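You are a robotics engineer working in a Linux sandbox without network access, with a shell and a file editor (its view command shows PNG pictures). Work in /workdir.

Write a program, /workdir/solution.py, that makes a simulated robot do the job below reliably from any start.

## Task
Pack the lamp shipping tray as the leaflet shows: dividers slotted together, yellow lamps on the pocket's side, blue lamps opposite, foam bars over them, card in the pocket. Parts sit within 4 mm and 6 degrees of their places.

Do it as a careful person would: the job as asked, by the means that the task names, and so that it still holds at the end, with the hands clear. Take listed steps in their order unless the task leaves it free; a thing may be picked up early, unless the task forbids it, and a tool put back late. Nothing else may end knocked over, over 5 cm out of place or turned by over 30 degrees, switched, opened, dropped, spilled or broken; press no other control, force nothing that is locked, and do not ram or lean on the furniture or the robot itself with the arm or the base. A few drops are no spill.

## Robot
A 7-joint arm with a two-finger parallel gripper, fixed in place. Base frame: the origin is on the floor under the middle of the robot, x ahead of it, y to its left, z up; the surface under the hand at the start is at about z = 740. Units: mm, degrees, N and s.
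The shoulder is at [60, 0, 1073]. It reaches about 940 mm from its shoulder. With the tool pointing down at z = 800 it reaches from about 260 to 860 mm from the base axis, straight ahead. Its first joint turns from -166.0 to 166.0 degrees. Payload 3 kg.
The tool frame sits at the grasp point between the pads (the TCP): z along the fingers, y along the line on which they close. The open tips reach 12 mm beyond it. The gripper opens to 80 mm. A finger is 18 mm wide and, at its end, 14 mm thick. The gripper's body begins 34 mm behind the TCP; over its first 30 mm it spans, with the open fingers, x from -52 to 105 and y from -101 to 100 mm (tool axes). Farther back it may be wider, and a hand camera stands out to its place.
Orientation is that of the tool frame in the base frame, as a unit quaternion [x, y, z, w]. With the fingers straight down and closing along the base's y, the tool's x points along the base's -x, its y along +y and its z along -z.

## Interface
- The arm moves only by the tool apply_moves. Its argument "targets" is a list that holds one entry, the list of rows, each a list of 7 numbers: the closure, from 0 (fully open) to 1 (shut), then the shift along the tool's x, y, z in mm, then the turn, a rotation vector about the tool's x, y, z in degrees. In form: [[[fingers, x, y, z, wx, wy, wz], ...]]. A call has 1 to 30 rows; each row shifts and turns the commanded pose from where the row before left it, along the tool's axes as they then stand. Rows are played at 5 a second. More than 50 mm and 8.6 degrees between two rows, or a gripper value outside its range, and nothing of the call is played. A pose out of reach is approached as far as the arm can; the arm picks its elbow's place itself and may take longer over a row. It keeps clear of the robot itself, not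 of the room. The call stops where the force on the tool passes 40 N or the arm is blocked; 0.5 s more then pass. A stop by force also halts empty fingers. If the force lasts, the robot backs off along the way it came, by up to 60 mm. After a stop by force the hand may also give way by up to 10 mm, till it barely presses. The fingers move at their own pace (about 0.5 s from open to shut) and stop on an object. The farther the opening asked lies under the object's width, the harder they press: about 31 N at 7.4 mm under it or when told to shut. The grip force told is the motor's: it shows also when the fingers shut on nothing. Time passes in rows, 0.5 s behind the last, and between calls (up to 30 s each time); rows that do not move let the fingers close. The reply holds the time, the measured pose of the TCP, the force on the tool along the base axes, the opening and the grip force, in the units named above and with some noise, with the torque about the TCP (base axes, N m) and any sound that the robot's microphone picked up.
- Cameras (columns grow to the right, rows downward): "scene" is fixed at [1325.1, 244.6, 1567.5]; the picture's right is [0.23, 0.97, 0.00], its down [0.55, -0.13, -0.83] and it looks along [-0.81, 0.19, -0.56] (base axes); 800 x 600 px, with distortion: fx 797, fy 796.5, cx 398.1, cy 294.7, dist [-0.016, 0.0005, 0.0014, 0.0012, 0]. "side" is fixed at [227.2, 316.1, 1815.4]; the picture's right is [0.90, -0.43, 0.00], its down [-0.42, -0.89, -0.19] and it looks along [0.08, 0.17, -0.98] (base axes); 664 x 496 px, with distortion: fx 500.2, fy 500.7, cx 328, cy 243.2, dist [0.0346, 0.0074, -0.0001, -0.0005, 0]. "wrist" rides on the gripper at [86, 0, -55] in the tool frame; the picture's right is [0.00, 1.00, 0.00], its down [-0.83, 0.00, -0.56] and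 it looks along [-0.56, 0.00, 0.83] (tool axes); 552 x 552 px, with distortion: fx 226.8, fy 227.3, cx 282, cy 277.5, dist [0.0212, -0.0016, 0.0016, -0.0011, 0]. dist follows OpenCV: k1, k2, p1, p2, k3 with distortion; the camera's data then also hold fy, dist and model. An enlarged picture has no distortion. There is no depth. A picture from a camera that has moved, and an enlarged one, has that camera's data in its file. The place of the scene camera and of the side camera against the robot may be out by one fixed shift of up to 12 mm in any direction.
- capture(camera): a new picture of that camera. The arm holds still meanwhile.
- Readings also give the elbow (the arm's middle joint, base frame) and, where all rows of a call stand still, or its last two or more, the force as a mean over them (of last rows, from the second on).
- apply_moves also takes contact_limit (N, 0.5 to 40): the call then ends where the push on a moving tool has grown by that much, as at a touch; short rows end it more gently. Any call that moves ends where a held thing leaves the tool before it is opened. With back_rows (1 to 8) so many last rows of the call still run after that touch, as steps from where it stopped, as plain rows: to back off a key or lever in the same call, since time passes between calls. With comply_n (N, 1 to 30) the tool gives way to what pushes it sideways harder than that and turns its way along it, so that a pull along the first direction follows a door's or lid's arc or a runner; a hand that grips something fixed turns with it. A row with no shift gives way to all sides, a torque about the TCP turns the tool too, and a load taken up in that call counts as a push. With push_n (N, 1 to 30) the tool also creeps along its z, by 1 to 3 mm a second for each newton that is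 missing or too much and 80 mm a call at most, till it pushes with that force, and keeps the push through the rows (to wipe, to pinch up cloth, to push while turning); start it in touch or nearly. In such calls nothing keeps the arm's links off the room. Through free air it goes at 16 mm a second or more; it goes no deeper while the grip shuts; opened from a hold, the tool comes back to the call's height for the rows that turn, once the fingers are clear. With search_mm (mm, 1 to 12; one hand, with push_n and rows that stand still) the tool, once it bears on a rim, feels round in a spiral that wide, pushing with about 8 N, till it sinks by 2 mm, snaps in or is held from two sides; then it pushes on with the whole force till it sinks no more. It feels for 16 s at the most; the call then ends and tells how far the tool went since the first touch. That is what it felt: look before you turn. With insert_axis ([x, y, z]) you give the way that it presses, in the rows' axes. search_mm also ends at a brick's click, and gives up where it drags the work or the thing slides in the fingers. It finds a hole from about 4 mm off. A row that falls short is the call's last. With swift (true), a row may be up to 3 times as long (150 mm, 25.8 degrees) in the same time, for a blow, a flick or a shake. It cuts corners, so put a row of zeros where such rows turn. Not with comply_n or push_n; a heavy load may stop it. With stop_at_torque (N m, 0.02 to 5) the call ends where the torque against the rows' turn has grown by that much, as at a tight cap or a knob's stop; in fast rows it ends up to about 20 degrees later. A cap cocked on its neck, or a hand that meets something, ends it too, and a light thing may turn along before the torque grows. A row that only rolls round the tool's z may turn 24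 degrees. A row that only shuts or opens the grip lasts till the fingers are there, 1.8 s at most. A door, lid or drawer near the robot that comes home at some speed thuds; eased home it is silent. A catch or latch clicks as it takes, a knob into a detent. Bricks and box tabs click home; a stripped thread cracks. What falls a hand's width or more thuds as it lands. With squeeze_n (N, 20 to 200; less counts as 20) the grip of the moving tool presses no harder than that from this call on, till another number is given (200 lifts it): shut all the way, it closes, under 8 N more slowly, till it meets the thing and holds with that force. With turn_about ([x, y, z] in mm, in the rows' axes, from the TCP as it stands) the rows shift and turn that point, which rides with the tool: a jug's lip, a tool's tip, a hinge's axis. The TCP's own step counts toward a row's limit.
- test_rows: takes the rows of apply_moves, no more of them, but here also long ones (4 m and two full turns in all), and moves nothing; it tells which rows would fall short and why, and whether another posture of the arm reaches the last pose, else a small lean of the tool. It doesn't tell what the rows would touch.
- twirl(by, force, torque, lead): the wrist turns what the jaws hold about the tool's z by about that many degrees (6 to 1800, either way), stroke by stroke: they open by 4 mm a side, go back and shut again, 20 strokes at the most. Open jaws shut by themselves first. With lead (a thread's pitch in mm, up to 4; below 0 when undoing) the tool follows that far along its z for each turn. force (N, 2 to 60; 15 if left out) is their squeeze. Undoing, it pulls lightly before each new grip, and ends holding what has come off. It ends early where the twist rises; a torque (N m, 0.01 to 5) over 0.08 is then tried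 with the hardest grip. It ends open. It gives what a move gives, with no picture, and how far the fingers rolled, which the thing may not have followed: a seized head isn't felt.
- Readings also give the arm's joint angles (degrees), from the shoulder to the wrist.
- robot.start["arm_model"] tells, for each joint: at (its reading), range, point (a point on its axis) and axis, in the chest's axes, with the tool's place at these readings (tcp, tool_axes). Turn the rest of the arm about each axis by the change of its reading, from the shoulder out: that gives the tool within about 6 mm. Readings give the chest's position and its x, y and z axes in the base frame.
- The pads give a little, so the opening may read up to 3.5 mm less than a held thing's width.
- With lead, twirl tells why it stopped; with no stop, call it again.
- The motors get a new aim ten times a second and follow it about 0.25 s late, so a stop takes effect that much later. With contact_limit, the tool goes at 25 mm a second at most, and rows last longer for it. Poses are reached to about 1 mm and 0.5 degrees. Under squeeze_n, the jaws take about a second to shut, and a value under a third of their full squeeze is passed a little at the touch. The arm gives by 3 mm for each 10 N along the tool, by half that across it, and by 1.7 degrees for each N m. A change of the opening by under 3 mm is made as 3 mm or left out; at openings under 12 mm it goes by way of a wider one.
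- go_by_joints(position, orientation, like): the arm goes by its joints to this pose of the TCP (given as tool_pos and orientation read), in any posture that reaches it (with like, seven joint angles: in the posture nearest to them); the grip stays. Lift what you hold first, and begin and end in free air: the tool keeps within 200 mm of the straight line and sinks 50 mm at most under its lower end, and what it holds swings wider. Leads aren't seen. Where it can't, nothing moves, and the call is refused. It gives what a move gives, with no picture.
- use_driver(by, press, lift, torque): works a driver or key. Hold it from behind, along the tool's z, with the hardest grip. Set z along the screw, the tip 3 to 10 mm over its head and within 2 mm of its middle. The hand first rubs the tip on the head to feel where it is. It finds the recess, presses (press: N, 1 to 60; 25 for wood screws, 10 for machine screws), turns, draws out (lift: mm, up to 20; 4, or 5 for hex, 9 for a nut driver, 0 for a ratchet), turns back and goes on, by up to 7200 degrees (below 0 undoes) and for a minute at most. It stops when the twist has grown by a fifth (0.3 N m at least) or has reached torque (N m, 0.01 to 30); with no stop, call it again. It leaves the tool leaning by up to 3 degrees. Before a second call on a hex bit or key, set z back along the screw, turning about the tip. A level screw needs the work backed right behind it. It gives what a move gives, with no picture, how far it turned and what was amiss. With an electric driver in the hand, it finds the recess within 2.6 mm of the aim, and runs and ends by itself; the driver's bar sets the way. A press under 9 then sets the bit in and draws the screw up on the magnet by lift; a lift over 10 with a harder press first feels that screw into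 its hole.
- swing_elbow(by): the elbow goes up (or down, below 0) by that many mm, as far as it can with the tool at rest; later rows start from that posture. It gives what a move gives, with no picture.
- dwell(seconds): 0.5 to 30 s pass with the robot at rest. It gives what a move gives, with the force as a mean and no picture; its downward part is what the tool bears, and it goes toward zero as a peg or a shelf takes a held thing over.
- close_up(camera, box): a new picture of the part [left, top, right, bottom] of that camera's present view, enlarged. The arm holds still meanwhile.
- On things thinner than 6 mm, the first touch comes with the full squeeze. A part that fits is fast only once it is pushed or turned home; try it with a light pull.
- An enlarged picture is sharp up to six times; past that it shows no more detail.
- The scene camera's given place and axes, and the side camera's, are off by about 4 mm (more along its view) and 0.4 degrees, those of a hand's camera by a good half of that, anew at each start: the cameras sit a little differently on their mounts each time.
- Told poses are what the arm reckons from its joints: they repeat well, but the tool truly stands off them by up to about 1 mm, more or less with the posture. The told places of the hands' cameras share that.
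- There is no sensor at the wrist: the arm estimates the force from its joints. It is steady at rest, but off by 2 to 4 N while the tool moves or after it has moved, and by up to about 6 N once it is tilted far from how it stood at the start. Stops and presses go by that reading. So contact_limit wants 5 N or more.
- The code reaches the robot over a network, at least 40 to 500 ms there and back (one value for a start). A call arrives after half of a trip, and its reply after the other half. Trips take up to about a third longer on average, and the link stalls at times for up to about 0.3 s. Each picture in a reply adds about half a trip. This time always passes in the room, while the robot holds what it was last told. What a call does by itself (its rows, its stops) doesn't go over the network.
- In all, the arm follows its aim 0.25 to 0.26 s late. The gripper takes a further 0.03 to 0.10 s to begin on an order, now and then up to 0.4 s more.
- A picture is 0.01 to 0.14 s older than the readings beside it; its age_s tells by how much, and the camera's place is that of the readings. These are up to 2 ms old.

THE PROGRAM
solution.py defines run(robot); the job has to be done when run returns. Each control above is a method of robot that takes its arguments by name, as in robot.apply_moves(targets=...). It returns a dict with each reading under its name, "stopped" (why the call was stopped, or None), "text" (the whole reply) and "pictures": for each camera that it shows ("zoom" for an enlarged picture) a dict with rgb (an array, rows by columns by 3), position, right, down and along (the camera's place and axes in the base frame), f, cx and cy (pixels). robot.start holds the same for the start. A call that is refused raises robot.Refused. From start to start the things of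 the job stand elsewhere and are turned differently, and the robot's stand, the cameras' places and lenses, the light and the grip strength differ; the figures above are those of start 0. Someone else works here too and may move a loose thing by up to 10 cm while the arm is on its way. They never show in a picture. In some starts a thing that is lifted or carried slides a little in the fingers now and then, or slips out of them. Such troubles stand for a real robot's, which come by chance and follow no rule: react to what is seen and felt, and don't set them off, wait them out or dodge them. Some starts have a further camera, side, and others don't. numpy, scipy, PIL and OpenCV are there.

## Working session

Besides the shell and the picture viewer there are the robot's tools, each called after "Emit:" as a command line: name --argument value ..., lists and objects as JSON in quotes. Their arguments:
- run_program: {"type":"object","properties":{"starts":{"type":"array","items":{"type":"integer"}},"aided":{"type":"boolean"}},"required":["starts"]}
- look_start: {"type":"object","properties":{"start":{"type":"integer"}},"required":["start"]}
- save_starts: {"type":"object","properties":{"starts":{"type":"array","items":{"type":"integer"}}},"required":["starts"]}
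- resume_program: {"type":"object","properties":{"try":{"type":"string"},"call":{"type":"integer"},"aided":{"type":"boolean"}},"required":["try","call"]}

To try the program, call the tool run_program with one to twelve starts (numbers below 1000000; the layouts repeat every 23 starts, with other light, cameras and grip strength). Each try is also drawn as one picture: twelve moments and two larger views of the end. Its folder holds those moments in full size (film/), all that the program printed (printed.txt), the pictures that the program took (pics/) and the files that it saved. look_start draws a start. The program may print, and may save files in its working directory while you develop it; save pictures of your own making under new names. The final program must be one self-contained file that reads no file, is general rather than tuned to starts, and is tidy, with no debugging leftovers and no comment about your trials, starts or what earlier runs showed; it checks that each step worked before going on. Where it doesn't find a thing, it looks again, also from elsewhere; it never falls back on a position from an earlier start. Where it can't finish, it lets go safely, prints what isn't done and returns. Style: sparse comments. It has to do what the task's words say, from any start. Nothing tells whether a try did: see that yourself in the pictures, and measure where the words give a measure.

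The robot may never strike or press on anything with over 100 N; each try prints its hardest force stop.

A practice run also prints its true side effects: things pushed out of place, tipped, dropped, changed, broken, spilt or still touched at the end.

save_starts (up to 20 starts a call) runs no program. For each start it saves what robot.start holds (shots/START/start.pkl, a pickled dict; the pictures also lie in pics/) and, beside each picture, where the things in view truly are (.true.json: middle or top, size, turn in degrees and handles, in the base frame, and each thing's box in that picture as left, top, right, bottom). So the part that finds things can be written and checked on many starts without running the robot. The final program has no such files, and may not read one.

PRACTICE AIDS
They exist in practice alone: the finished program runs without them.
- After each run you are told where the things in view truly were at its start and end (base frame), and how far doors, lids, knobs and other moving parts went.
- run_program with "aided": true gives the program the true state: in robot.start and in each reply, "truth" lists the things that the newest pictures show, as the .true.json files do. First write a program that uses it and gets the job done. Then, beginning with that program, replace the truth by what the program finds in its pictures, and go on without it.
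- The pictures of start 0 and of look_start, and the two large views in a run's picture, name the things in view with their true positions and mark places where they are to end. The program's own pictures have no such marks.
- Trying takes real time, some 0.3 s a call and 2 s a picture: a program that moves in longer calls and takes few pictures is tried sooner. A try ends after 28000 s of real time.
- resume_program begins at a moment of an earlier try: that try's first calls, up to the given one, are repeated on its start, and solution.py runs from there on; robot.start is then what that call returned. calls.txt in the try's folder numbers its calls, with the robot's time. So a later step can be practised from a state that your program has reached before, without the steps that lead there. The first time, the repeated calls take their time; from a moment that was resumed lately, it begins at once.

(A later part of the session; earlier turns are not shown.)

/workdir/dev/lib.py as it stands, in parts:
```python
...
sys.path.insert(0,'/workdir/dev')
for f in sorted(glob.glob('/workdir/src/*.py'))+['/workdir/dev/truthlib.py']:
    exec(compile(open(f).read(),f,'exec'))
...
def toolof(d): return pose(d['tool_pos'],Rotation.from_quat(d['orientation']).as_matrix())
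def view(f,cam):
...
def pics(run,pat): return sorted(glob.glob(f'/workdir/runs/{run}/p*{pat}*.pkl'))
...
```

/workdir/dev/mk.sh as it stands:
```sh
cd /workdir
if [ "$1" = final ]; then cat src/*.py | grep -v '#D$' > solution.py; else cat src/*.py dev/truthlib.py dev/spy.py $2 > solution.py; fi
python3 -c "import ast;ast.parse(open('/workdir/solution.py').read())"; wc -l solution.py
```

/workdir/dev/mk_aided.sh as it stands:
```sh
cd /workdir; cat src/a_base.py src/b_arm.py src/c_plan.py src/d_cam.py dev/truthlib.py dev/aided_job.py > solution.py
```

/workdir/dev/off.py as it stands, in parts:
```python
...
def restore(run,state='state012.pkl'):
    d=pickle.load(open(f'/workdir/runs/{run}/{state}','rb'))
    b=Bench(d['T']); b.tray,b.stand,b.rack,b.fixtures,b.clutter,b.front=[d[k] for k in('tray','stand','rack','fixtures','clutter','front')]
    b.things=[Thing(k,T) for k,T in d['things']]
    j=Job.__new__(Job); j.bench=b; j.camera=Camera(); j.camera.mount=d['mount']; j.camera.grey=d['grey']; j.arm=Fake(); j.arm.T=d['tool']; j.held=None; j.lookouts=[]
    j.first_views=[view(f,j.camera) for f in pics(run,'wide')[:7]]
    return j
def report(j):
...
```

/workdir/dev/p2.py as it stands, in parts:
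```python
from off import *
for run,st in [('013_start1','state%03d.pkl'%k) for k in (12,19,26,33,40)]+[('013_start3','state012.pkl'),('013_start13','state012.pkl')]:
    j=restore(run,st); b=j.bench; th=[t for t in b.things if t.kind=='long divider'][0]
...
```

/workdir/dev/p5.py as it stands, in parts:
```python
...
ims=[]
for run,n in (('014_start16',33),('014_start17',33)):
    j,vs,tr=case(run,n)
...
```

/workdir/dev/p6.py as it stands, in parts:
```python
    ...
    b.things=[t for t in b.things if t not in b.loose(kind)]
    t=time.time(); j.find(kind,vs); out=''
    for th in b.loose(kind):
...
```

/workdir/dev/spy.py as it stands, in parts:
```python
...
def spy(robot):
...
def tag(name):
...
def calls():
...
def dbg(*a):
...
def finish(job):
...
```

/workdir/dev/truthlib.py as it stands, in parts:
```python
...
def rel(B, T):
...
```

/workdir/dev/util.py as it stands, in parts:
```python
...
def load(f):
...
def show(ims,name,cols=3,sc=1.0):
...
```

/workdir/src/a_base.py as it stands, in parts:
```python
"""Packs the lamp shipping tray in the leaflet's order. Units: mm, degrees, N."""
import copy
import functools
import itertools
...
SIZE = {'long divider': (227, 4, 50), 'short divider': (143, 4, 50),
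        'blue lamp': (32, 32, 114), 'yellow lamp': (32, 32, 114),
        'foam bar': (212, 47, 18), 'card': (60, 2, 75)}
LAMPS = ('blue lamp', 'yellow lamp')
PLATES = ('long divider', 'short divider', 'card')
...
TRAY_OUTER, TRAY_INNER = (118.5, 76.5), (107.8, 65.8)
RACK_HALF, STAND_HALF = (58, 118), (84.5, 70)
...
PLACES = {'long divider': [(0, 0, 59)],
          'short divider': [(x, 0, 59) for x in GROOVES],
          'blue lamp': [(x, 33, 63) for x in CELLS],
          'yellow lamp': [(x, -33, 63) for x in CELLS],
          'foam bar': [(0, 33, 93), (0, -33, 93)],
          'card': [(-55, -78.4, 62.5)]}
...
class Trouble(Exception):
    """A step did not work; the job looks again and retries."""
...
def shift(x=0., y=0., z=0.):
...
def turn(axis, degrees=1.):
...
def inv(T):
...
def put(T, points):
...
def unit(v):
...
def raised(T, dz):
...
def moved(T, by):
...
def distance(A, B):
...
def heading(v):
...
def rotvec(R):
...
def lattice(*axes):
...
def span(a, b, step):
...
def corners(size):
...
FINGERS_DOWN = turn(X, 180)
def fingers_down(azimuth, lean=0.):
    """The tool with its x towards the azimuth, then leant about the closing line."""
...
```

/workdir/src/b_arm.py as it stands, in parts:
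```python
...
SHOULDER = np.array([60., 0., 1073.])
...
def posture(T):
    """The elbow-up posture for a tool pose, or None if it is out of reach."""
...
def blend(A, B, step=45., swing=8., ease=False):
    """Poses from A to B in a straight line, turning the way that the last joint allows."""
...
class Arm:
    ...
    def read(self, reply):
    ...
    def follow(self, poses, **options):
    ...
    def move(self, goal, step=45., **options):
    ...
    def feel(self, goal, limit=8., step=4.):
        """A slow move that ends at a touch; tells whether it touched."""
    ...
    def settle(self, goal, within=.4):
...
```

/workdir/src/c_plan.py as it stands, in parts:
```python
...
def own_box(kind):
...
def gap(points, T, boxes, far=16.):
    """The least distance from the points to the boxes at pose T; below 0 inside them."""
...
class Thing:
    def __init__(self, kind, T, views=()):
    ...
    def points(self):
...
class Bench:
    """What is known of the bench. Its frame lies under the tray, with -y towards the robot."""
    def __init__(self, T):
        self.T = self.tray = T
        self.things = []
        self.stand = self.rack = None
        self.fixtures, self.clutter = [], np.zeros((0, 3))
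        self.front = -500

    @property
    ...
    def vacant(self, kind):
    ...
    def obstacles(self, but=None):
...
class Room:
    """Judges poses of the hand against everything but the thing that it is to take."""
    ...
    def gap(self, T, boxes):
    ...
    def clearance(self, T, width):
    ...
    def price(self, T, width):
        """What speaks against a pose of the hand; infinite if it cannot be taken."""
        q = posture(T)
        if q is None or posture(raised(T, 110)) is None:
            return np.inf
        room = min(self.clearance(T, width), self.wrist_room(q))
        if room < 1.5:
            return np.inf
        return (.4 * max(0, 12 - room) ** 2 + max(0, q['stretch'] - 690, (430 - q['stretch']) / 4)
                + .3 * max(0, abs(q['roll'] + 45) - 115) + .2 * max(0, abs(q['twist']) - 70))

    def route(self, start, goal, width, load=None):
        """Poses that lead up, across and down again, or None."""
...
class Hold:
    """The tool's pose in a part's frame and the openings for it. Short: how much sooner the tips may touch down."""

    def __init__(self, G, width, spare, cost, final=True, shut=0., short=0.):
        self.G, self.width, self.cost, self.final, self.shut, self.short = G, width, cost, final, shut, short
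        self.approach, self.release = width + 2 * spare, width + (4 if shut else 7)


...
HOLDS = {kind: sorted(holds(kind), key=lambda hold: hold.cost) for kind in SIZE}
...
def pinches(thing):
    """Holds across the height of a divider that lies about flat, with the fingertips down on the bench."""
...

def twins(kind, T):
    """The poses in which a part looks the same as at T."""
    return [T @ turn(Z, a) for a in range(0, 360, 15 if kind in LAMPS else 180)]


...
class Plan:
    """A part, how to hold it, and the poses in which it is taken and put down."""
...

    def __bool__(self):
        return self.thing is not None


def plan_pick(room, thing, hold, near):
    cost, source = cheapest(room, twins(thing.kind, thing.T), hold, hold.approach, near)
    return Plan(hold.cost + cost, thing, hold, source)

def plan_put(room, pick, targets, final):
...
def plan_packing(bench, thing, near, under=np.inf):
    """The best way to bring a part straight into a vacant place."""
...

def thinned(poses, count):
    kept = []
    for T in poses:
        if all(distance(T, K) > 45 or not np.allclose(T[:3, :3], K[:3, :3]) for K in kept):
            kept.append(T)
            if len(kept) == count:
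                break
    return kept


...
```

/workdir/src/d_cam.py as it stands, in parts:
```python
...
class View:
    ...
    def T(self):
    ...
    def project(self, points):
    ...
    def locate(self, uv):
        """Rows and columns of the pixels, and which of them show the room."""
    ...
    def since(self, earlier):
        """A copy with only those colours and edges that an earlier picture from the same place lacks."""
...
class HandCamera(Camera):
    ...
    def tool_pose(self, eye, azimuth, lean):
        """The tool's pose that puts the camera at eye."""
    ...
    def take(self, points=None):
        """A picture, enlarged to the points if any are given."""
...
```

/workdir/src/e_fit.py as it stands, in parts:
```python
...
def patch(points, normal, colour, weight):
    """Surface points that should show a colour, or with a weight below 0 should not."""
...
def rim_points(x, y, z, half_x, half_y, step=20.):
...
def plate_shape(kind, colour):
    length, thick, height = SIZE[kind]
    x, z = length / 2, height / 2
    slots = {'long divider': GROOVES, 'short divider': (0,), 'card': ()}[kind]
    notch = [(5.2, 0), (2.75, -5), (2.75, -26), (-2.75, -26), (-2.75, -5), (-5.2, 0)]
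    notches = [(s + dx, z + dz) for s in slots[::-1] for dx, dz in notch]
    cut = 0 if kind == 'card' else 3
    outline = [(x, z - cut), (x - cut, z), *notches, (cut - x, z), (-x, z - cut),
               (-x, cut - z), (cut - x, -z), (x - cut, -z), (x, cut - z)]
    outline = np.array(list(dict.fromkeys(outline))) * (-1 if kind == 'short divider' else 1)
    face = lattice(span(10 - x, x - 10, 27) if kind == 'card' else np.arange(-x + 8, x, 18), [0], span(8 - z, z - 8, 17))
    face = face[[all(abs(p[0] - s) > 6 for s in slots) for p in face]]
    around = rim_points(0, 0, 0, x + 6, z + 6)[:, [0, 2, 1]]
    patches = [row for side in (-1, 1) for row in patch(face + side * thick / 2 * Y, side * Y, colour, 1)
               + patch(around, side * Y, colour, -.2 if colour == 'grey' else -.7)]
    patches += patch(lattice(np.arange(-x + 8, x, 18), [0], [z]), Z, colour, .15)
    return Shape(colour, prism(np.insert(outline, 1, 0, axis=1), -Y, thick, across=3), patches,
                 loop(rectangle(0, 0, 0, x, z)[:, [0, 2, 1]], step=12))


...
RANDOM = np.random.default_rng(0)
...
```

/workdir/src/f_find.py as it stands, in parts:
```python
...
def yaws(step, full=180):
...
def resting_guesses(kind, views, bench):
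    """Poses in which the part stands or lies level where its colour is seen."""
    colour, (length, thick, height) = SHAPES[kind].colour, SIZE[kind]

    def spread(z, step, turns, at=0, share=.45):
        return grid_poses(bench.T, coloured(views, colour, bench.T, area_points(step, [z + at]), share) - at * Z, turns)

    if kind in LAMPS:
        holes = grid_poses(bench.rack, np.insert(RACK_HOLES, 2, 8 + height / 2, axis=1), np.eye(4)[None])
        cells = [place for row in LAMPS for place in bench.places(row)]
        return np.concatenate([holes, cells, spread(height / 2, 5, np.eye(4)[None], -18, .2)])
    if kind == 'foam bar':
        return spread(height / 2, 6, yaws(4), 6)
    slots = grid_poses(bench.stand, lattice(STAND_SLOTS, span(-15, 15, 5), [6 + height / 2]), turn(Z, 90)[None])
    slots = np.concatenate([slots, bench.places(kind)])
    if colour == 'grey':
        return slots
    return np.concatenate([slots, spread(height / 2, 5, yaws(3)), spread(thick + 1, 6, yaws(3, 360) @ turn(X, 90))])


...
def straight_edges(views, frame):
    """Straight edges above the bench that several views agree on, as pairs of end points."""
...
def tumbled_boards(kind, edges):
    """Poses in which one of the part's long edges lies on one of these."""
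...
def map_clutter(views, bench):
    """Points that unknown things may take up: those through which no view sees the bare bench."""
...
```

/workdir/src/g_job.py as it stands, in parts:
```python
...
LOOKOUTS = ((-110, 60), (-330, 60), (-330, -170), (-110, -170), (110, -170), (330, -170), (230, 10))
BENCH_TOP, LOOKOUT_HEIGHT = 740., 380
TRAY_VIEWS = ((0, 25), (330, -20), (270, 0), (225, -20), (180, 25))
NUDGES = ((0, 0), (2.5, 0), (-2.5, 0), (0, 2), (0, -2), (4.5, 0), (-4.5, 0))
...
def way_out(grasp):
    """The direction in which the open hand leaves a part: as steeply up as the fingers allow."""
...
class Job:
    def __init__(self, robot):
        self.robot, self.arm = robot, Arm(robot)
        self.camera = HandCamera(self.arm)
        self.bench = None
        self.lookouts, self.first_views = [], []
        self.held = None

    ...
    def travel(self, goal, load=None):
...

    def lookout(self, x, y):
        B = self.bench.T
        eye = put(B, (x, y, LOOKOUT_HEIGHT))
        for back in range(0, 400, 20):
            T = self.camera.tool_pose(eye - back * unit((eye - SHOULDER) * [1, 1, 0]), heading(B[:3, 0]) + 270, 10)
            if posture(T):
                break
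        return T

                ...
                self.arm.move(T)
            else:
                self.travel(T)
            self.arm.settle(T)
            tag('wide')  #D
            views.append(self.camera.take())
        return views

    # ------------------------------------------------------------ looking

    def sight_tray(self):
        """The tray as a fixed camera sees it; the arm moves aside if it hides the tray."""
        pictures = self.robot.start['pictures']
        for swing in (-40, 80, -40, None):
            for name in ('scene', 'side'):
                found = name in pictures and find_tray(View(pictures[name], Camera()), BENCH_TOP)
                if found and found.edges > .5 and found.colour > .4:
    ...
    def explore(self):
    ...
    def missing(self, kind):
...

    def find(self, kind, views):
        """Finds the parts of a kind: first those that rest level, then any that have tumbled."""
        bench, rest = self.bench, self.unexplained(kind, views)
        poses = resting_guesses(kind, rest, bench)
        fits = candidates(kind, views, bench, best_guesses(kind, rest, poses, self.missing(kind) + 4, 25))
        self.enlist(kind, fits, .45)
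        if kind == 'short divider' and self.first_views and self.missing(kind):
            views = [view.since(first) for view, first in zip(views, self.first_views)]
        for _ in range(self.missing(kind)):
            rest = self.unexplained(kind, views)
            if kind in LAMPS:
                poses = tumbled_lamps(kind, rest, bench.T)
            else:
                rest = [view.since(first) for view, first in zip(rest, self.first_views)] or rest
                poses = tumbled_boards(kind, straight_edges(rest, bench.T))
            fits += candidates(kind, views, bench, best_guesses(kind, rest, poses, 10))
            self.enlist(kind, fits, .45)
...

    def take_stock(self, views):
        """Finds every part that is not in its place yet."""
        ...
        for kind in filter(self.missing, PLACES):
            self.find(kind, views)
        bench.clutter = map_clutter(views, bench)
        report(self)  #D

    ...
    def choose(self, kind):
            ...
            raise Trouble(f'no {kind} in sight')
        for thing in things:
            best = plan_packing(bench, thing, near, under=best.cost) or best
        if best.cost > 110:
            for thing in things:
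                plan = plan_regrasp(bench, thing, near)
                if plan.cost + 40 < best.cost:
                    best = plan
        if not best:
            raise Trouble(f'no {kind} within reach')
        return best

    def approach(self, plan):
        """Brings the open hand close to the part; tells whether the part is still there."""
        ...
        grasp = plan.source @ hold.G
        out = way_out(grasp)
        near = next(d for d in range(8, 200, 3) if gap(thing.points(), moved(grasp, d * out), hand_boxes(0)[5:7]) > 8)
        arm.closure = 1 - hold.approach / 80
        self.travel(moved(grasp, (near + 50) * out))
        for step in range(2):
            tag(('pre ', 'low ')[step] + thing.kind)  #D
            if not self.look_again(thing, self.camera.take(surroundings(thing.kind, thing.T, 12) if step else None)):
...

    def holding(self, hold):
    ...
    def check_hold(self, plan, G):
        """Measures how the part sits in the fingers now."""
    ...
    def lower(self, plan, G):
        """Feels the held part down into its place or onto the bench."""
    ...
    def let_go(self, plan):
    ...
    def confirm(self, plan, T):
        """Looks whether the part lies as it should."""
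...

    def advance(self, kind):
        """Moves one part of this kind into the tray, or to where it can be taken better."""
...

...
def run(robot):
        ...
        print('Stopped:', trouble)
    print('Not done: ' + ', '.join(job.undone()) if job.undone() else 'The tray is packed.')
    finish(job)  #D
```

```bash
cd /workdir/dev && cat > q1.py <<'E'
from lib import *
ims=[load(f)['rgb'] for f in pics('012_start12','card')]
w=load(pics('012_start12','wide')[0])['rgb']
ims.append(w)
show(ims,'a',2,1.0)
E
python3 q1.py
```

```text
(no output)
```

View /workdir/v/a.png

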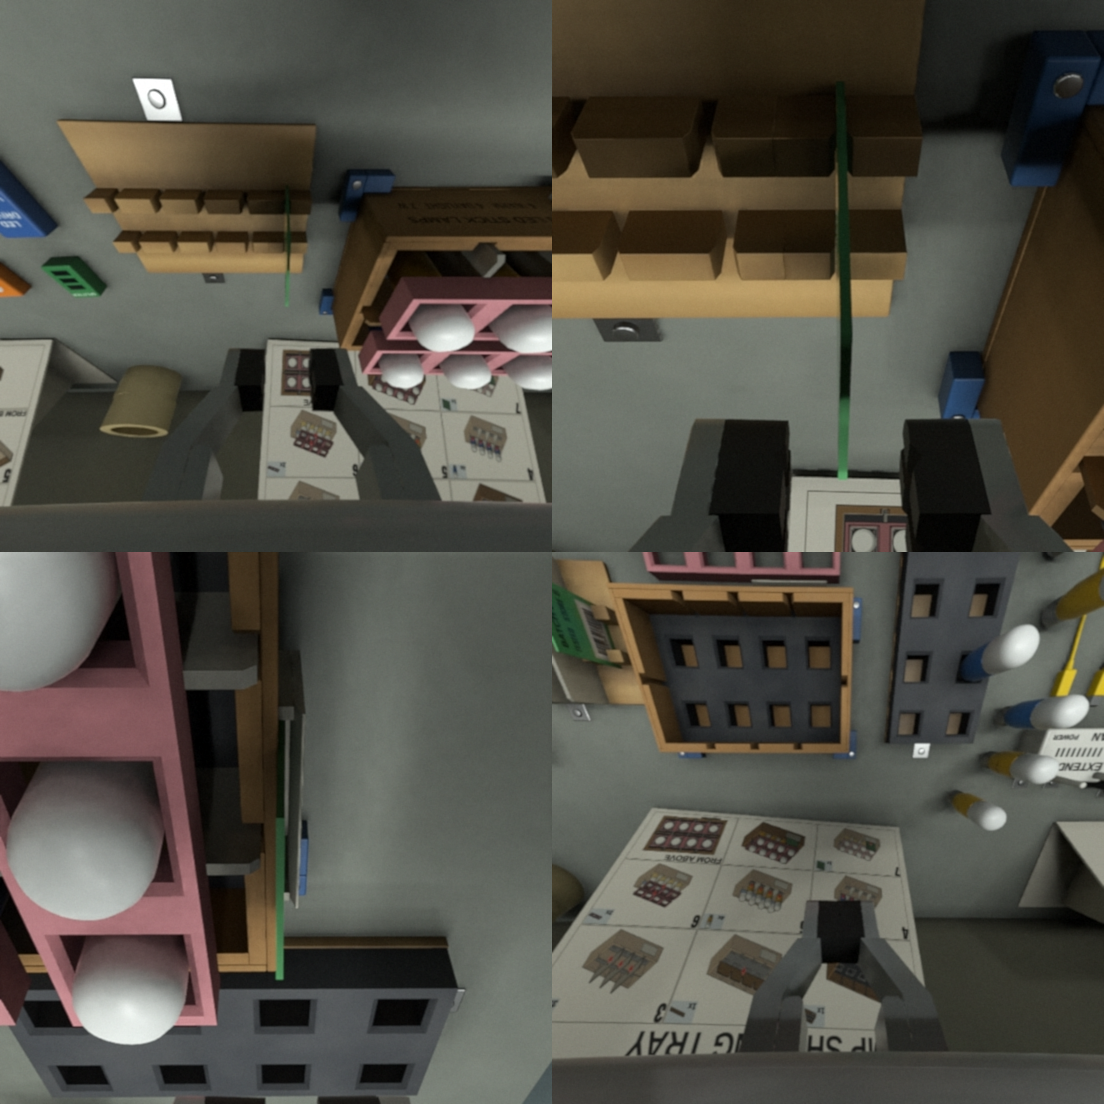

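```bash
cd /workdir/dev && cat > q1.py <<'E'
from off import *
ims=[]
for run in ('012_start12','011_start0'):
    j=restore(run); b=j.bench
    card=[t for t in b.things if t.kind=='card'][0]
    vs=[view(f,j.camera) for f in pics(run,'wide')[:7]+pics(run,'cal')+pics(run,'pre_')]
    for sgn in (1,-1):
        best=max(vs,key=lambda v:sgn*unit(v.eye-card.T[:3,3])@card.T[:3,1]/np.linalg.norm(v.eye-card.T[:3,3])**2*v.locate(v.project(put(card.T,corners(SIZE['card']))))[2].all())
        P=put(card.T,np.stack(np.meshgrid(np.arange(-40,40,.3)*-sgn,[0],np.arange(45,-45,-.3),indexing='ij'),-1)[:,0].transpose(1,0,2))
        ims.append(cv2.remap(best.rgb,best.project(P).astype(np.float32),None,cv2.INTER_CUBIC)); print(run,sgn,best.name[-25:],rel(b.T,card.T))
    if run.endswith('12'):
        v=vs[0]; ims.append(cv2.resize(v.rgb[250:340,170:350][::-1,::-1],(600,300),interpolation=cv2.INTER_CUBIC)[:, :267]);ims.append(cv2.resize(v.rgb[250:340,170:350][::-1,::-1],(600,300),interpolation=cv2.INTER_CUBIC)[:, 267:534])
show(ims,'a',4,1.0)
E
python3 q1.py
```

```text
012_start12 1 t12/p059_pre_foam_bar.pkl [179.37 -50.04  43.5   90.49   0.  ]
012_start12 -1 015_pre_short_divider.pkl [179.37 -50.04  43.5   90.49   0.  ]
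011_start0 1 /011_start0/p003_wide.pkl [178.8  -50.03  43.5   89.87   0.  ]
011_start0 -1 015_pre_short_divider.pkl [178.8  -50.03  43.5   89.87   0.  ]
```

View /workdir/v/a.png

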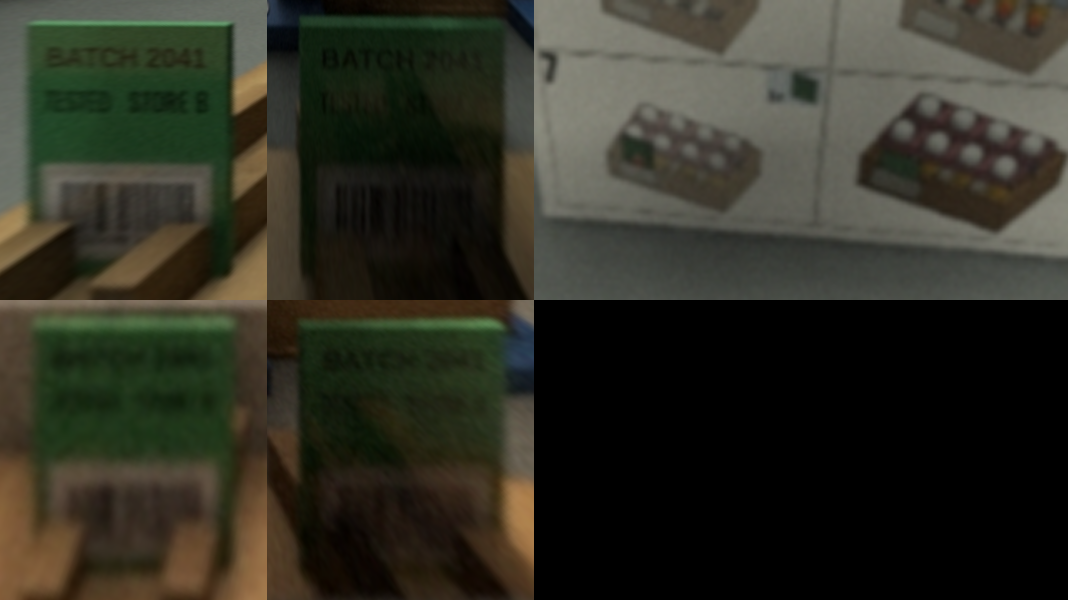

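```bash
cd /workdir && cp -r src /tmp/src_ctx5 && python3 - <<'E'
import re
def sub(f,a,b,n=1):
    s=open(f).read(); assert s.count(a)>=1,(f,a); assert n!=1 or s.count(a)==1,(f,a,s.count(a)); open(f,'w').write(s.replace(a,b))
e='src/e_fit.py'
sub(e,"""    face = lattice(span(10 - x, x - 10, 27) if kind == 'card' else np.arange(-x + 8, x, 18), [0], span(8 - z, z - 8, 17))
    face = face[[all(abs(p[0] - s) > 6 for s in slots) for p in face]]
    around = rim_points(0, 0, 0, x + 6, z + 6)[:, [0, 2, 1]]
    patches = [row for side in (-1, 1) for row in patch(face + side * thick / 2 * Y, side * Y, colour, 1)
               + patch(around, side * Y, colour, -.2 if colour == 'grey' else -.7)]
    patches += patch(lattice(np.arange(-x + 8, x, 18), [0], [z]), Z, colour, .15)
""","""    columns = [c for c in span(8 - x, x - 8, 18) if all(abs(c - s) > 6 for s in slots)]
    areas = [(lattice(columns, [0], span(3 if kind == 'card' else 8 - z, z - 8, 17)), 1),
             (rim_points(0, 0, 0, x + 6, z + 6)[:, [0, 2, 1]], -.2 if colour == 'grey' else -.7)]
    if kind == 'card':
        areas.append((lattice(columns, [0], (-12, -26)), -.5))  # its white label
    patches = [row for side in (-1, 1) for points, weight in areas
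               for row in patch(points + side * thick / 2 * Y, side * Y, colour, weight)]
    patches += patch(lattice(columns, [0], [z]), Z, colour, .15)
""")
f='src/f_find.py'
sub(f,"""    return np.concatenate([slots, spread(height / 2, 5, yaws(3)), spread(thick + 1, 6, yaws(3, 360) @ turn(X, 90))])
""","""    flat = yaws(3, 360) @ turn(X, 90) @ shift(z=-16 * (kind == 'card'))
    return np.concatenate([slots, spread(height / 2, 5, yaws(3)), spread(thick + 1, 6, flat)])
""")
c='src/c_plan.py'
sub(c,"""        self.fixtures, self.clutter = [], np.zeros((0, 3))
""","""        self.fixtures, self.clutter = [], np.zeros((0, 3))
        self.failed_grasps = []
""")
sub(c,"""        return (.4 * max(0, 12 - room) ** 2 +""","""        failures = sum(distance(T, F) < 10 and np.allclose(T[:3, :3], F[:3, :3], atol=.15)
                       for F in self.bench.failed_grasps)
        return (50 * failures + .4 * max(0, 12 - room) ** 2 +""")
sub(c,"""    def __init__(self, G, width, spare, cost, final=True, shut=0., short=0.):
        self.G, self.width, self.cost, self.final, self.shut, self.short = G, width, cost, final, shut, short
""","""    def __init__(self, G, width, spare, cost, final=True, shut=0., short=0., slides=False):
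        self.G, self.width, self.cost, self.final = G, width, cost, final
        self.shut, self.short, self.slides = shut, short, slides
""")
sub(c,'''def twins(kind, T):''','''def presses(thing):
    """Holds in which the fingertips bear from above on a lying part, to slide it."""
    kind, T = thing.kind, thing.T
    if kind in LAMPS and abs(T[2, 2]) < .25:
        spots, azimuths, width = [(0, 0, z) for z in (5, 25, -10)], heading(T[:3, 2]) + np.array([90, 270]), 12
    elif kind in PLATES and abs(T[2, 1]) > .95:
        spots, azimuths, width = [(0, 0, 0)], heading(T[:3, 0]) + np.arange(0, 360, 45), 22
    else:
        return []
    return [Hold(inv(T) @ shift(*put(T, p) + (SIZE[kind][1] / 2 + 12) * Z) @ fingers_down(azimuth),
                 width, 0, 0, False, slides=True) for p in spots for azimuth in azimuths]


def twins(kind, T):''')
s=open(c).read()
i=s.index('def thinned(')
s=s[:i]+'''def thinned(poses):
    kept = []
    for T in poses:
        if all(distance(T, K) > 45 or not np.allclose(T[:3, :3], K[:3, :3]) for K in kept):
            kept.append(T)
            yield T


def free_spots(bench, thing, lying):
    """Where a part can be put down, nearest first. A lying plate juts over the front edge."""
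    _, thick, height = SIZE[thing.kind]
    grid = functools.partial(lattice, np.arange(-420, 420, 20))
    if lying and thing.kind in PLATES:
        spots = [shift(x, bench.front + 16, thick / 2) @ turn(Z, yaw) @ turn(X, 90)
                 for x, yaw in grid((-70, -45, -25, 25, 45, 70))]
    elif lying:
        spots = [shift(x, y, thick / 2) @ turn(Z, yaw) @ turn(Y, 90)
                 for x, y, yaw in grid(np.arange(bench.front + 75, 140, 30), range(0, 360, 45))]
    else:
        spots = [shift(x, y, height / 2) @ turn(Z, yaw) for x, y, yaw in grid(
            np.arange(bench.front + 15, 140, 20), (0,) if thing.kind in LAMPS else (0, 90))]
        spots = [T for T in spots if put(T, corners(SIZE[thing.kind]))[:, 1].min() > bench.front + 8]
    others = bench.obstacles(thing)
    others = others[others[:, 2] > bench.top + 1]
    spots = sorted((bench.T @ T for T in spots), key=lambda T: distance(T, thing.T))
    inside = [(bench.tray, TRAY_OUTER), (bench.rack, RACK_HALF)]
    free = (T for T in spots if gap(others, T, own_box(thing.kind)[None], 30) > (25 if lying else 12)
            and not any(all(abs(put(inv(F), T[:3, 3])[:2]) < half) for F, half in inside))
    return itertools.islice(thinned(free), 120)


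def packing_cost(bench, thing, spot, near):
    """What it would cost to pack a part from another spot."""
    real, thing.T = thing.T, spot
    plan = plan_packing(bench, thing, near, 135)
    thing.T = real
    return plan.cost if plan else np.inf


def plan_regrasp(bench, thing, near):
    """A move to a free spot from which the part can then be packed."""
    room, picks = Room(bench, thing), {}
    for hold in HOLDS[thing.kind] + pinches(thing):
        pick = plan_pick(room, thing, hold, near)
        if pick.cost < picks.get(hold.G.tobytes(), Plan()).cost:
            picks[hold.G.tobytes()] = pick
    picks = sorted(picks.values(), key=lambda pick: pick.cost)[:16]

    def plans(lying):
        for spot in free_spots(bench, thing, lying) if picks else ():
            plan = min((plan_put(room, pick, [spot], False) for pick in picks), key=lambda plan: plan.cost)
            if np.isfinite(plan.cost):
                plan.cost += packing_cost(bench, thing, spot, near) + distance(spot, thing.T) / 30
                if np.isfinite(plan.cost):
                    yield plan

    for lying in (False, True)[:1 + (thing.kind != 'foam bar')]:
        if found := list(itertools.islice(plans(lying), 8)):
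            return min(found, key=lambda plan: plan.cost)
    return Plan()


def plan_slide(bench, thing, near):
    """A slide under the fingertips: of a plate to the front edge if it can be, else into the open."""
    kind, start, room = thing.kind, thing.T, Room(bench, thing)
    holds = [hold for hold in presses(thing) if np.isfinite(room.price(raised(start @ hold.G, 1), hold.width))]
    others = room.points[room.points[:, 2] > thing.points()[:, 2].min() + 3]

    def openness(T):
        return gap(others, T, own_box(kind)[None], 70)

    def way_to(target):
        least, best = min(8, openness(start) - 2.5), Plan()
        for hold in holds:
            way = [raised(T, 1) for T in blend(start @ hold.G, target @ hold.G, 12)]
            if all(openness(T @ inv(hold.G)) > least for T in way):
                cost = len(way) + max(room.price(T, hold.width) for T in way)
                if cost < best.cost:
                    best = Plan(cost, thing, hold, start, target)
        return best

    def targets():
        for spot in free_spots(bench, thing, True) if kind in PLATES else ():
            if packing_cost(bench, thing, spot, near) < 110:
                same_side = max(twins(kind, spot), key=lambda T: T[2, 1] * start[2, 1])
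                yield raised(same_side, start[2, 3] - spot[2, 3])
        headings = np.add.outer((0, 180), (0, 4, -4, 8, -8)).ravel() if kind in LAMPS else range(0, 360, 15)
        spots = [moved(start, d * put(turn(Z, heading(start[:3, 2]) + a), X))
                 for d in range(40, 260, 30) for a in headings]
        spots = [T for T in spots if put(inv(bench.T), T[:3, 3])[1] > bench.front + 60]
        yield from sorted(spots, key=lambda T: distance(T, start) / 20 - openness(T))

    return next(filter(None, map(way_to, targets())), Plan()) if holds else Plan()
'''
open(c,'w').write(s)

g='src/g_job.py'
sub(g,"""BENCH_TOP, LOOKOUT_HEIGHT = 740., 380
""","""FURTHER_LOOKOUTS = ((460, 60), (460, -170), (250, -90), (80, 120), (0, -70), (-160, -20), (-290, -100),
                    (-260, 130), (-520, 60), (-520, -170))
BENCH_TOP = 740.
""")
s=open(g).read()
i=s.index('    def lookout(self'); j=s.index('    # ------------------------------------------------------------ looking')
s=s[:i]+'''    def lookout(self, x, y, height):
        B = self.bench.T
        eye = put(B, (x, y, height))
        for back in range(0, 400, 20):
            T = self.camera.tool_pose(eye - back * unit((eye - SHOULDER) * [1, 1, 0]), heading(B[:3, 0]) + 270, 10)
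            if np.isfinite(Room(self.bench).price(raised(T, -60), 0)):
                break
        return T

    def overview(self, spots=LOOKOUTS, height=380):
        """Pictures of the whole bench from above."""
        self.arm.closure = 1.
        if spots not in self.lookouts:
            self.lookouts[spots] = [self.lookout(x, y, height) for x, y in spots]
        views = []
        for T in self.lookouts[spots]:
            self.travel(T)
            self.arm.settle(T)
            tag('wide' if spots is LOOKOUTS else 'further')  #D
            views.append(self.camera.take())
        return views

'''+s[j:]
open(g,'w').write(s)
sub(g,"self.lookouts, self.first_views = [], []","self.lookouts, self.first_views = {}, []")
sub(g,'''    def find(self, kind, views):
        """Finds the parts of a kind: first those that rest level, then any that have tumbled."""''','''    def find(self, kind, views, earlier=()):
        """Finds the parts of a kind: first those that rest level, then any that have tumbled."""''')
sub(g,"""        if kind == 'short divider' and self.first_views and self.missing(kind):
            views = [view.since(first) for view, first in zip(views, self.first_views)]
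""","""        if kind == 'short divider' and earlier and self.missing(kind):
            views = list(map(View.since, views, earlier))
""")
sub(g,"""                rest = [view.since(first) for view, first in zip(rest, self.first_views)] or rest
                poses = tumbled_boards(kind, straight_edges(rest, bench.T))
""","""                rest = list(map(View.since, rest, earlier)) or rest
                poses = tumbled_boards(kind, straight_edges(rest, bench.T))
""")
sub(g,"""            self.find(kind, views)
        bench.clutter = map_clutter(views, bench)
""","""            self.find(kind, views, self.first_views)
        bench.clutter = map_clutter(views, bench)
        if any(map(self.missing, PLACES)):
            report(self)  #D
            further = self.overview(FURTHER_LOOKOUTS, 320)
            for kind in filter(self.missing, PLACES):
                self.find(kind, further)
            bench.clutter = map_clutter(views, bench)
""")
sub(g,"""        if not best:
            raise Trouble(f'no {kind} within reach')
""","""        for thing in things:
            best = best or plan_slide(bench, thing, near)
        if not best:
            raise Trouble(f'no {kind} within reach')
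""")
s=open(g).read()
i=s.index('    def advance(self')
s=s[:i]+'''    def slide(self, plan):
        """Presses the fingertips on the part and draws it over the bench."""
        arm, G = self.arm, plan.hold.G
        start = plan.source @ G
        touched = arm.feel(raised(start, -6), 6, 2)
        rise = arm.T[2, 3] - start[2, 3]
        if touched and rise < 6:
            goal = plan.target @ G
            touched = not arm.follow(blend(arm.T, raised(goal, arm.T[2, 3] - goal[2, 3]), 10, 5), push_n=8)
        dbg('   slid', touched, 'rise %.1f' % rise, arm.force, rel(self.bench.T, arm.T))  #D
        arm.move(raised(arm.T, 70))
        if not touched or rise >= 6:
            raise Trouble(f'the {plan.thing.kind} does not slide')
        self.bench.things.remove(plan.thing)

    def advance(self, kind):
        """Moves one part of this kind into the tray, or to where it can be taken better."""
        plan = self.choose(kind)
        dbg(kind, 'packs' if plan.final else 'STAGE' + ' SLIDE' * plan.hold.slides, 'cost %.0f' % plan.cost, 'G', plan.hold.G[:3, 3], rotvec((plan.hold.G @ FINGERS_DOWN)[:3, :3]).round(), 'from', rel(self.bench.T, plan.source).round(), 'to', rel(self.bench.T, plan.target).round(), calls())  #D
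        try:
            if not self.approach(plan):
                return
            if plan.hold.slides:
                self.slide(plan)
                return self.confirm(plan, plan.target)
            G = self.pick(plan)
        except Trouble:
            self.bench.failed_grasps.append(plan.source @ plan.hold.G)
            raise
        self.travel(plan.above @ G, (kind, G))
        seat = self.lower(plan, self.check_hold(plan, G))
        self.let_go(plan)
        self.confirm(plan, seat)

    def free_hand(self):
        """Puts back whatever is still held, or else sets it down where it is."""
        plan = self.held
        if plan and self.holding(plan.hold):
            plan.target, plan.final = plan.source, False
            try:
                self.travel(plan.above @ plan.G, (plan.thing.kind, plan.G))
                self.lower(plan, plan.G)
            except Trouble:
                self.arm.feel(raised(self.arm.T, self.bench.top + 15 - self.arm.T[2, 3]))
            self.let_go(plan)
        self.held = None
        self.arm.feel(raised(self.arm.T, 25), 12)

    def undone(self):
        """The kind of each part that is still to be packed, in the leaflet's order."""
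        return [kind for kind in PLACES for _ in (self.bench.vacant(kind) if self.bench else PLACES[kind])]

    def run(self):
        tries, upset = collections.Counter(), False
        while (undone := self.undone()) and tries[len(undone)] < TRIES_PER_PART:
            tries[len(undone)] += 1
            try:
                if not self.first_views:
                    self.explore()
                elif upset:
                    self.take_stock(self.overview())
                upset = False
                if undone := self.undone():
                    self.advance(undone[0])
            except (Trouble, self.robot.Refused) as trouble:
                print('Looking again:', trouble)
                dbg(calls())  #D
                upset = True
                self.free_hand()
        self.arm.move(raised(self.arm.T, 100))


def run(robot):
    robot = spy(robot)  #D
    job = Job(robot)
    job.run()
    undone = collections.Counter(job.undone())
    print('Not packed: ' + ', '.join(f'{n} x {kind}' for kind, n in undone.items()) if undone else 'The tray is packed.')
    finish(job)  #D
'''
open(g,'w').write(s)
sub(g,"BENCH_TOP = 740.\n","BENCH_TOP = 740.\nTRIES_PER_PART = 9\n")
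sub(g,"""        out = way_out(grasp)
        touched = arm.feel(grasp, 8, 3)
""","""        out = way_out(grasp)
        if not Room(self.bench, thing).route(grasp, plan.above @ hold.G, hold.width, (thing.kind, hold.G)):
            arm.move(moved(arm.T, 40 * out))
            raise Trouble(f'no free way for the {thing.kind}')
        touched = arm.feel(grasp, 8, 3)
""")
sub(c,"""    def __bool__(self):
        return self.thing is not None
""","""    def __bool__(self):
        return self.thing is not None

    @property
    def above(self):
        return raised(self.target, 85 if self.thing.kind in LAMPS else 62)
""")
sub('src/a_base.py',"import copy\n","import collections\nimport copy\n")
E
sed -i 's/j.lookouts=\[\]/j.lookouts={}/' dev/off.py; sed -i 's/j.find(kind,vs)/j.find(kind,vs,j.first_views)/' dev/p6.py
sed -i 's/Not done/Not packed/' dev/sum.sh dev/dsum.sh
sh dev/mk.sh dev; cd dev; cat > q2.py <<'E'
from off import *
# lookouts and routes between them
for run in ['012_start12','011_start0','011_start2','011_start4','011_start6','013_start1','013_start3','013_start13','014_start15','014_start16','014_start17','015_start18','015_start19','015_start20','015_start8']:
    j=restore(run); b=j.bench
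    d=load(pics(run,'wide')[0]); cam=HandCamera.__new__(HandCamera); cam.mount=j.camera.mount; cam.on_tool=inv(toolof(d))@View(d,cam).told; j.camera=cam
    out=''
    T0=j.arm.T
    for spots,h in ((LOOKOUTS,380),(FURTHER_LOOKOUTS,320)):
        for x,y in spots:
            T=j.lookout(x,y,h); e=put(inv(b.T),(T@cam.on_tool)[:3,3]); r=Room(b).route(T0,T,0); T0=T
            out+=' %.0f/%s'%(np.hypot(e[0]-x,e[1]-y),r and len(r))
        out+=' |'
    print(run,out)
E
python3 q2.py
```

```text
1926 solution.py
012_start12  40/15 120/7 0/7 0/8 0/8 0/8 0/8 | 60/8 0/7 0/8 40/9 0/7 0/7 0/7 140/7 220/8 60/7 |
011_start0  60/15 40/8 0/8 0/8 0/8 60/7 140/7 | 300/6 140/7 60/7 140/9 0/5 0/7 0/7 100/6 60/9 0/7 |
011_start2  40/15 120/7 0/7 0/8 0/8 0/8 0/8 | 60/8 0/7 0/8 40/9 0/7 0/7 0/7 140/7 220/8 60/7 |
011_start4  100/15 160/7 0/6 0/8 0/8 0/8 100/7 | 220/7 20/6 0/8 140/8 0/5 20/7 0/7 180/6 220/8 20/6 |
011_start6  60/15 40/8 0/8 0/8 0/8 60/7 140/7 | 300/6 140/7 60/7 140/9 0/5 0/7 0/7 100/6 60/9 0/7 |
013_start1  20/15 80/8 0/7 0/8 0/8 0/8 0/8 | 100/8 0/7 0/8 40/9 0/7 0/7 0/7 100/7 160/8 0/7 |
013_start3  100/15 180/7 0/6 0/8 0/8 0/8 40/7 | 140/8 0/6 0/8 120/8 0/6 20/7 0/7 200/6 260/8 80/6 |
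013_start13  20/15 80/8 0/7 0/8 0/8 0/8 0/8 | 100/8 0/7 0/8 40/9 0/7 0/7 0/7 100/7 160/8 0/7 |
014_start15  20/15 80/8 0/7 0/8 0/8 0/8 0/8 | 100/8 0/7 0/8 40/9 0/7 0/7 0/7 100/7 160/8 0/7 |
014_start16  20/15 80/8 0/7 0/8 0/8 0/8 0/8 | 100/8 0/7 0/8 40/9 0/7 0/7 0/7 100/7 160/8 0/7 |
014_start17  100/15 160/7 0/6 0/8 0/8 0/8 60/7 | 160/7 0/6 0/8 120/8 0/6 0/7 0/7 180/6 220/8 40/6 |
015_start18  120/15 200/7 0/6 0/8 0/8 0/8 60/7 | 160/8 0/6 0/8 140/8 0/6 40/7 0/7 200/6 260/8 80/6 |
015_start19  120/15 160/7 0/6 0/8 0/8 0/8 80/7 | 180/7 0/6 0/8 140/8 0/5 20/7 0/7 200/6 240/8 60/6 |
015_start20  120/15 200/7 0/6 0/8 0/8 0/8 60/7 | 160/8 0/6 0/8 140/8 0/6 40/7 20/7 200/6 260/8 80/6 |
015_start8  100/15 140/8 0/6 0/8 0/8 0/8 100/7 | 240/7 60/6 0/8 160/8 0/5 0/7 0/7 160/6 180/8 0/6 |
```

```bash
cd /workdir && cat > dev/ed.py <<'E'
def sub(f,a,b):
    f='/workdir/src/'+{'a':'a_base','b':'b_arm','c':'c_plan','d':'d_cam','e':'e_fit','f':'f_find','g':'g_job'}[f]+'.py'
    s=open(f).read(); assert s.count(a)==1,(f,a,s.count(a)); open(f,'w').write(s.replace(a,b))
E
cd dev && python3 - <<'E'
from ed import sub
sub('g',"""        B = self.bench.T
        eye = put(B, (x, y, height))
""","""        B, room = self.bench.T, Room(self.bench)
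        eye = put(B, (x + self.aside, y, height))
""")
sub('g',"if np.isfinite(Room(self.bench).price(raised(T, -60), 0)):","if posture(T) and room.clearance(T, 0) > 15:")
sub('g',"self.lookouts, self.first_views = {}, []","self.lookouts, self.aside, self.first_views = {}, 0, []")
sub('g',"""        self.bench = bench = Bench(self.sight_tray())
""","""        if self.bench:
            self.lookouts, self.aside = {}, RANDOM.uniform(-60, 60)
        self.bench = bench = Bench(self.sight_tray())
""")
E
sed -i 's/j.lookouts={}/j.lookouts={}; j.aside=0/' off.py; python3 q2.py | cut -c1-130 | sed -n '1p;2p;4p;7p;12p;15p'; python3 p2.py 2>&1 | cut -c1-160 | tail -6;  cd ..; sh dev/mk.sh dev
```

```text
012_start12  20/15 100/8 0/7 0/8 0/8 0/8 0/8 | 40/8 0/8 0/8 40/9 0/7 0/7 0/7 120/7 200/8 40/7 |
011_start0  40/15 20/8 0/8 0/8 0/8 40/8 120/7 | 300/6 140/7 40/7 140/9 0/5 0/7 0/7 80/7 60/9 0/7 |
011_start4  80/15 140/8 0/6 0/8 0/8 0/8 80/7 | 200/7 0/6 0/8 140/8 0/5 0/7 0/7 160/6 200/8 20/6 |
013_start3  80/15 160/7 0/6 0/8 0/8 0/8 40/7 | 140/8 0/6 0/8 120/8 0/6 0/7 0/7 180/6 240/8 60/7 |
015_start18  100/15 180/7 0/6 0/8 0/8 0/8 40/7 | 160/8 0/6 0/8 120/8 0/6 20/7 0/7 200/6 260/8 80/6 |
015_start8  80/15 120/8 0/6 0/8 0/8 0/8 100/7 | 220/7 40/6 0/8 140/8 0/5 0/7 0/7 160/6 180/8 0/6 |
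013_start1 147 False [108.5   7.5   0. ] 64.0 clear 3.7684580101262686 [ 240. -258.    2.   25.   90.] 2.1s
    then 65 [68.  0. 22.] [ -0. -24.   0.] {'twist': 64, 'roll': -94, 'stretch': 429} 29 29
013_start3 135 False [-95.21   6.61  -0.23] 64.11019004818384 clear 5.625643328446474 [-400. -258.    2.  -25.   90.] 1.3s
    then 55 [-68.   0.  22.] [-0.  0.  0.] {'twist': -83, 'roll': -108, 'stretch': 570} 29 40
013_start13 120 False [-108.5     6.92    0.16] 64.07873090012436 clear 10.885706090609307 [-420. -259.    2.  -25.   90.] 2.1s
    then 53 [-68.   0.  22.] [-0.  0.  0.] {'twist': -75, 'roll': -102, 'stretch': 527} 29 40
1928 solution.py
```

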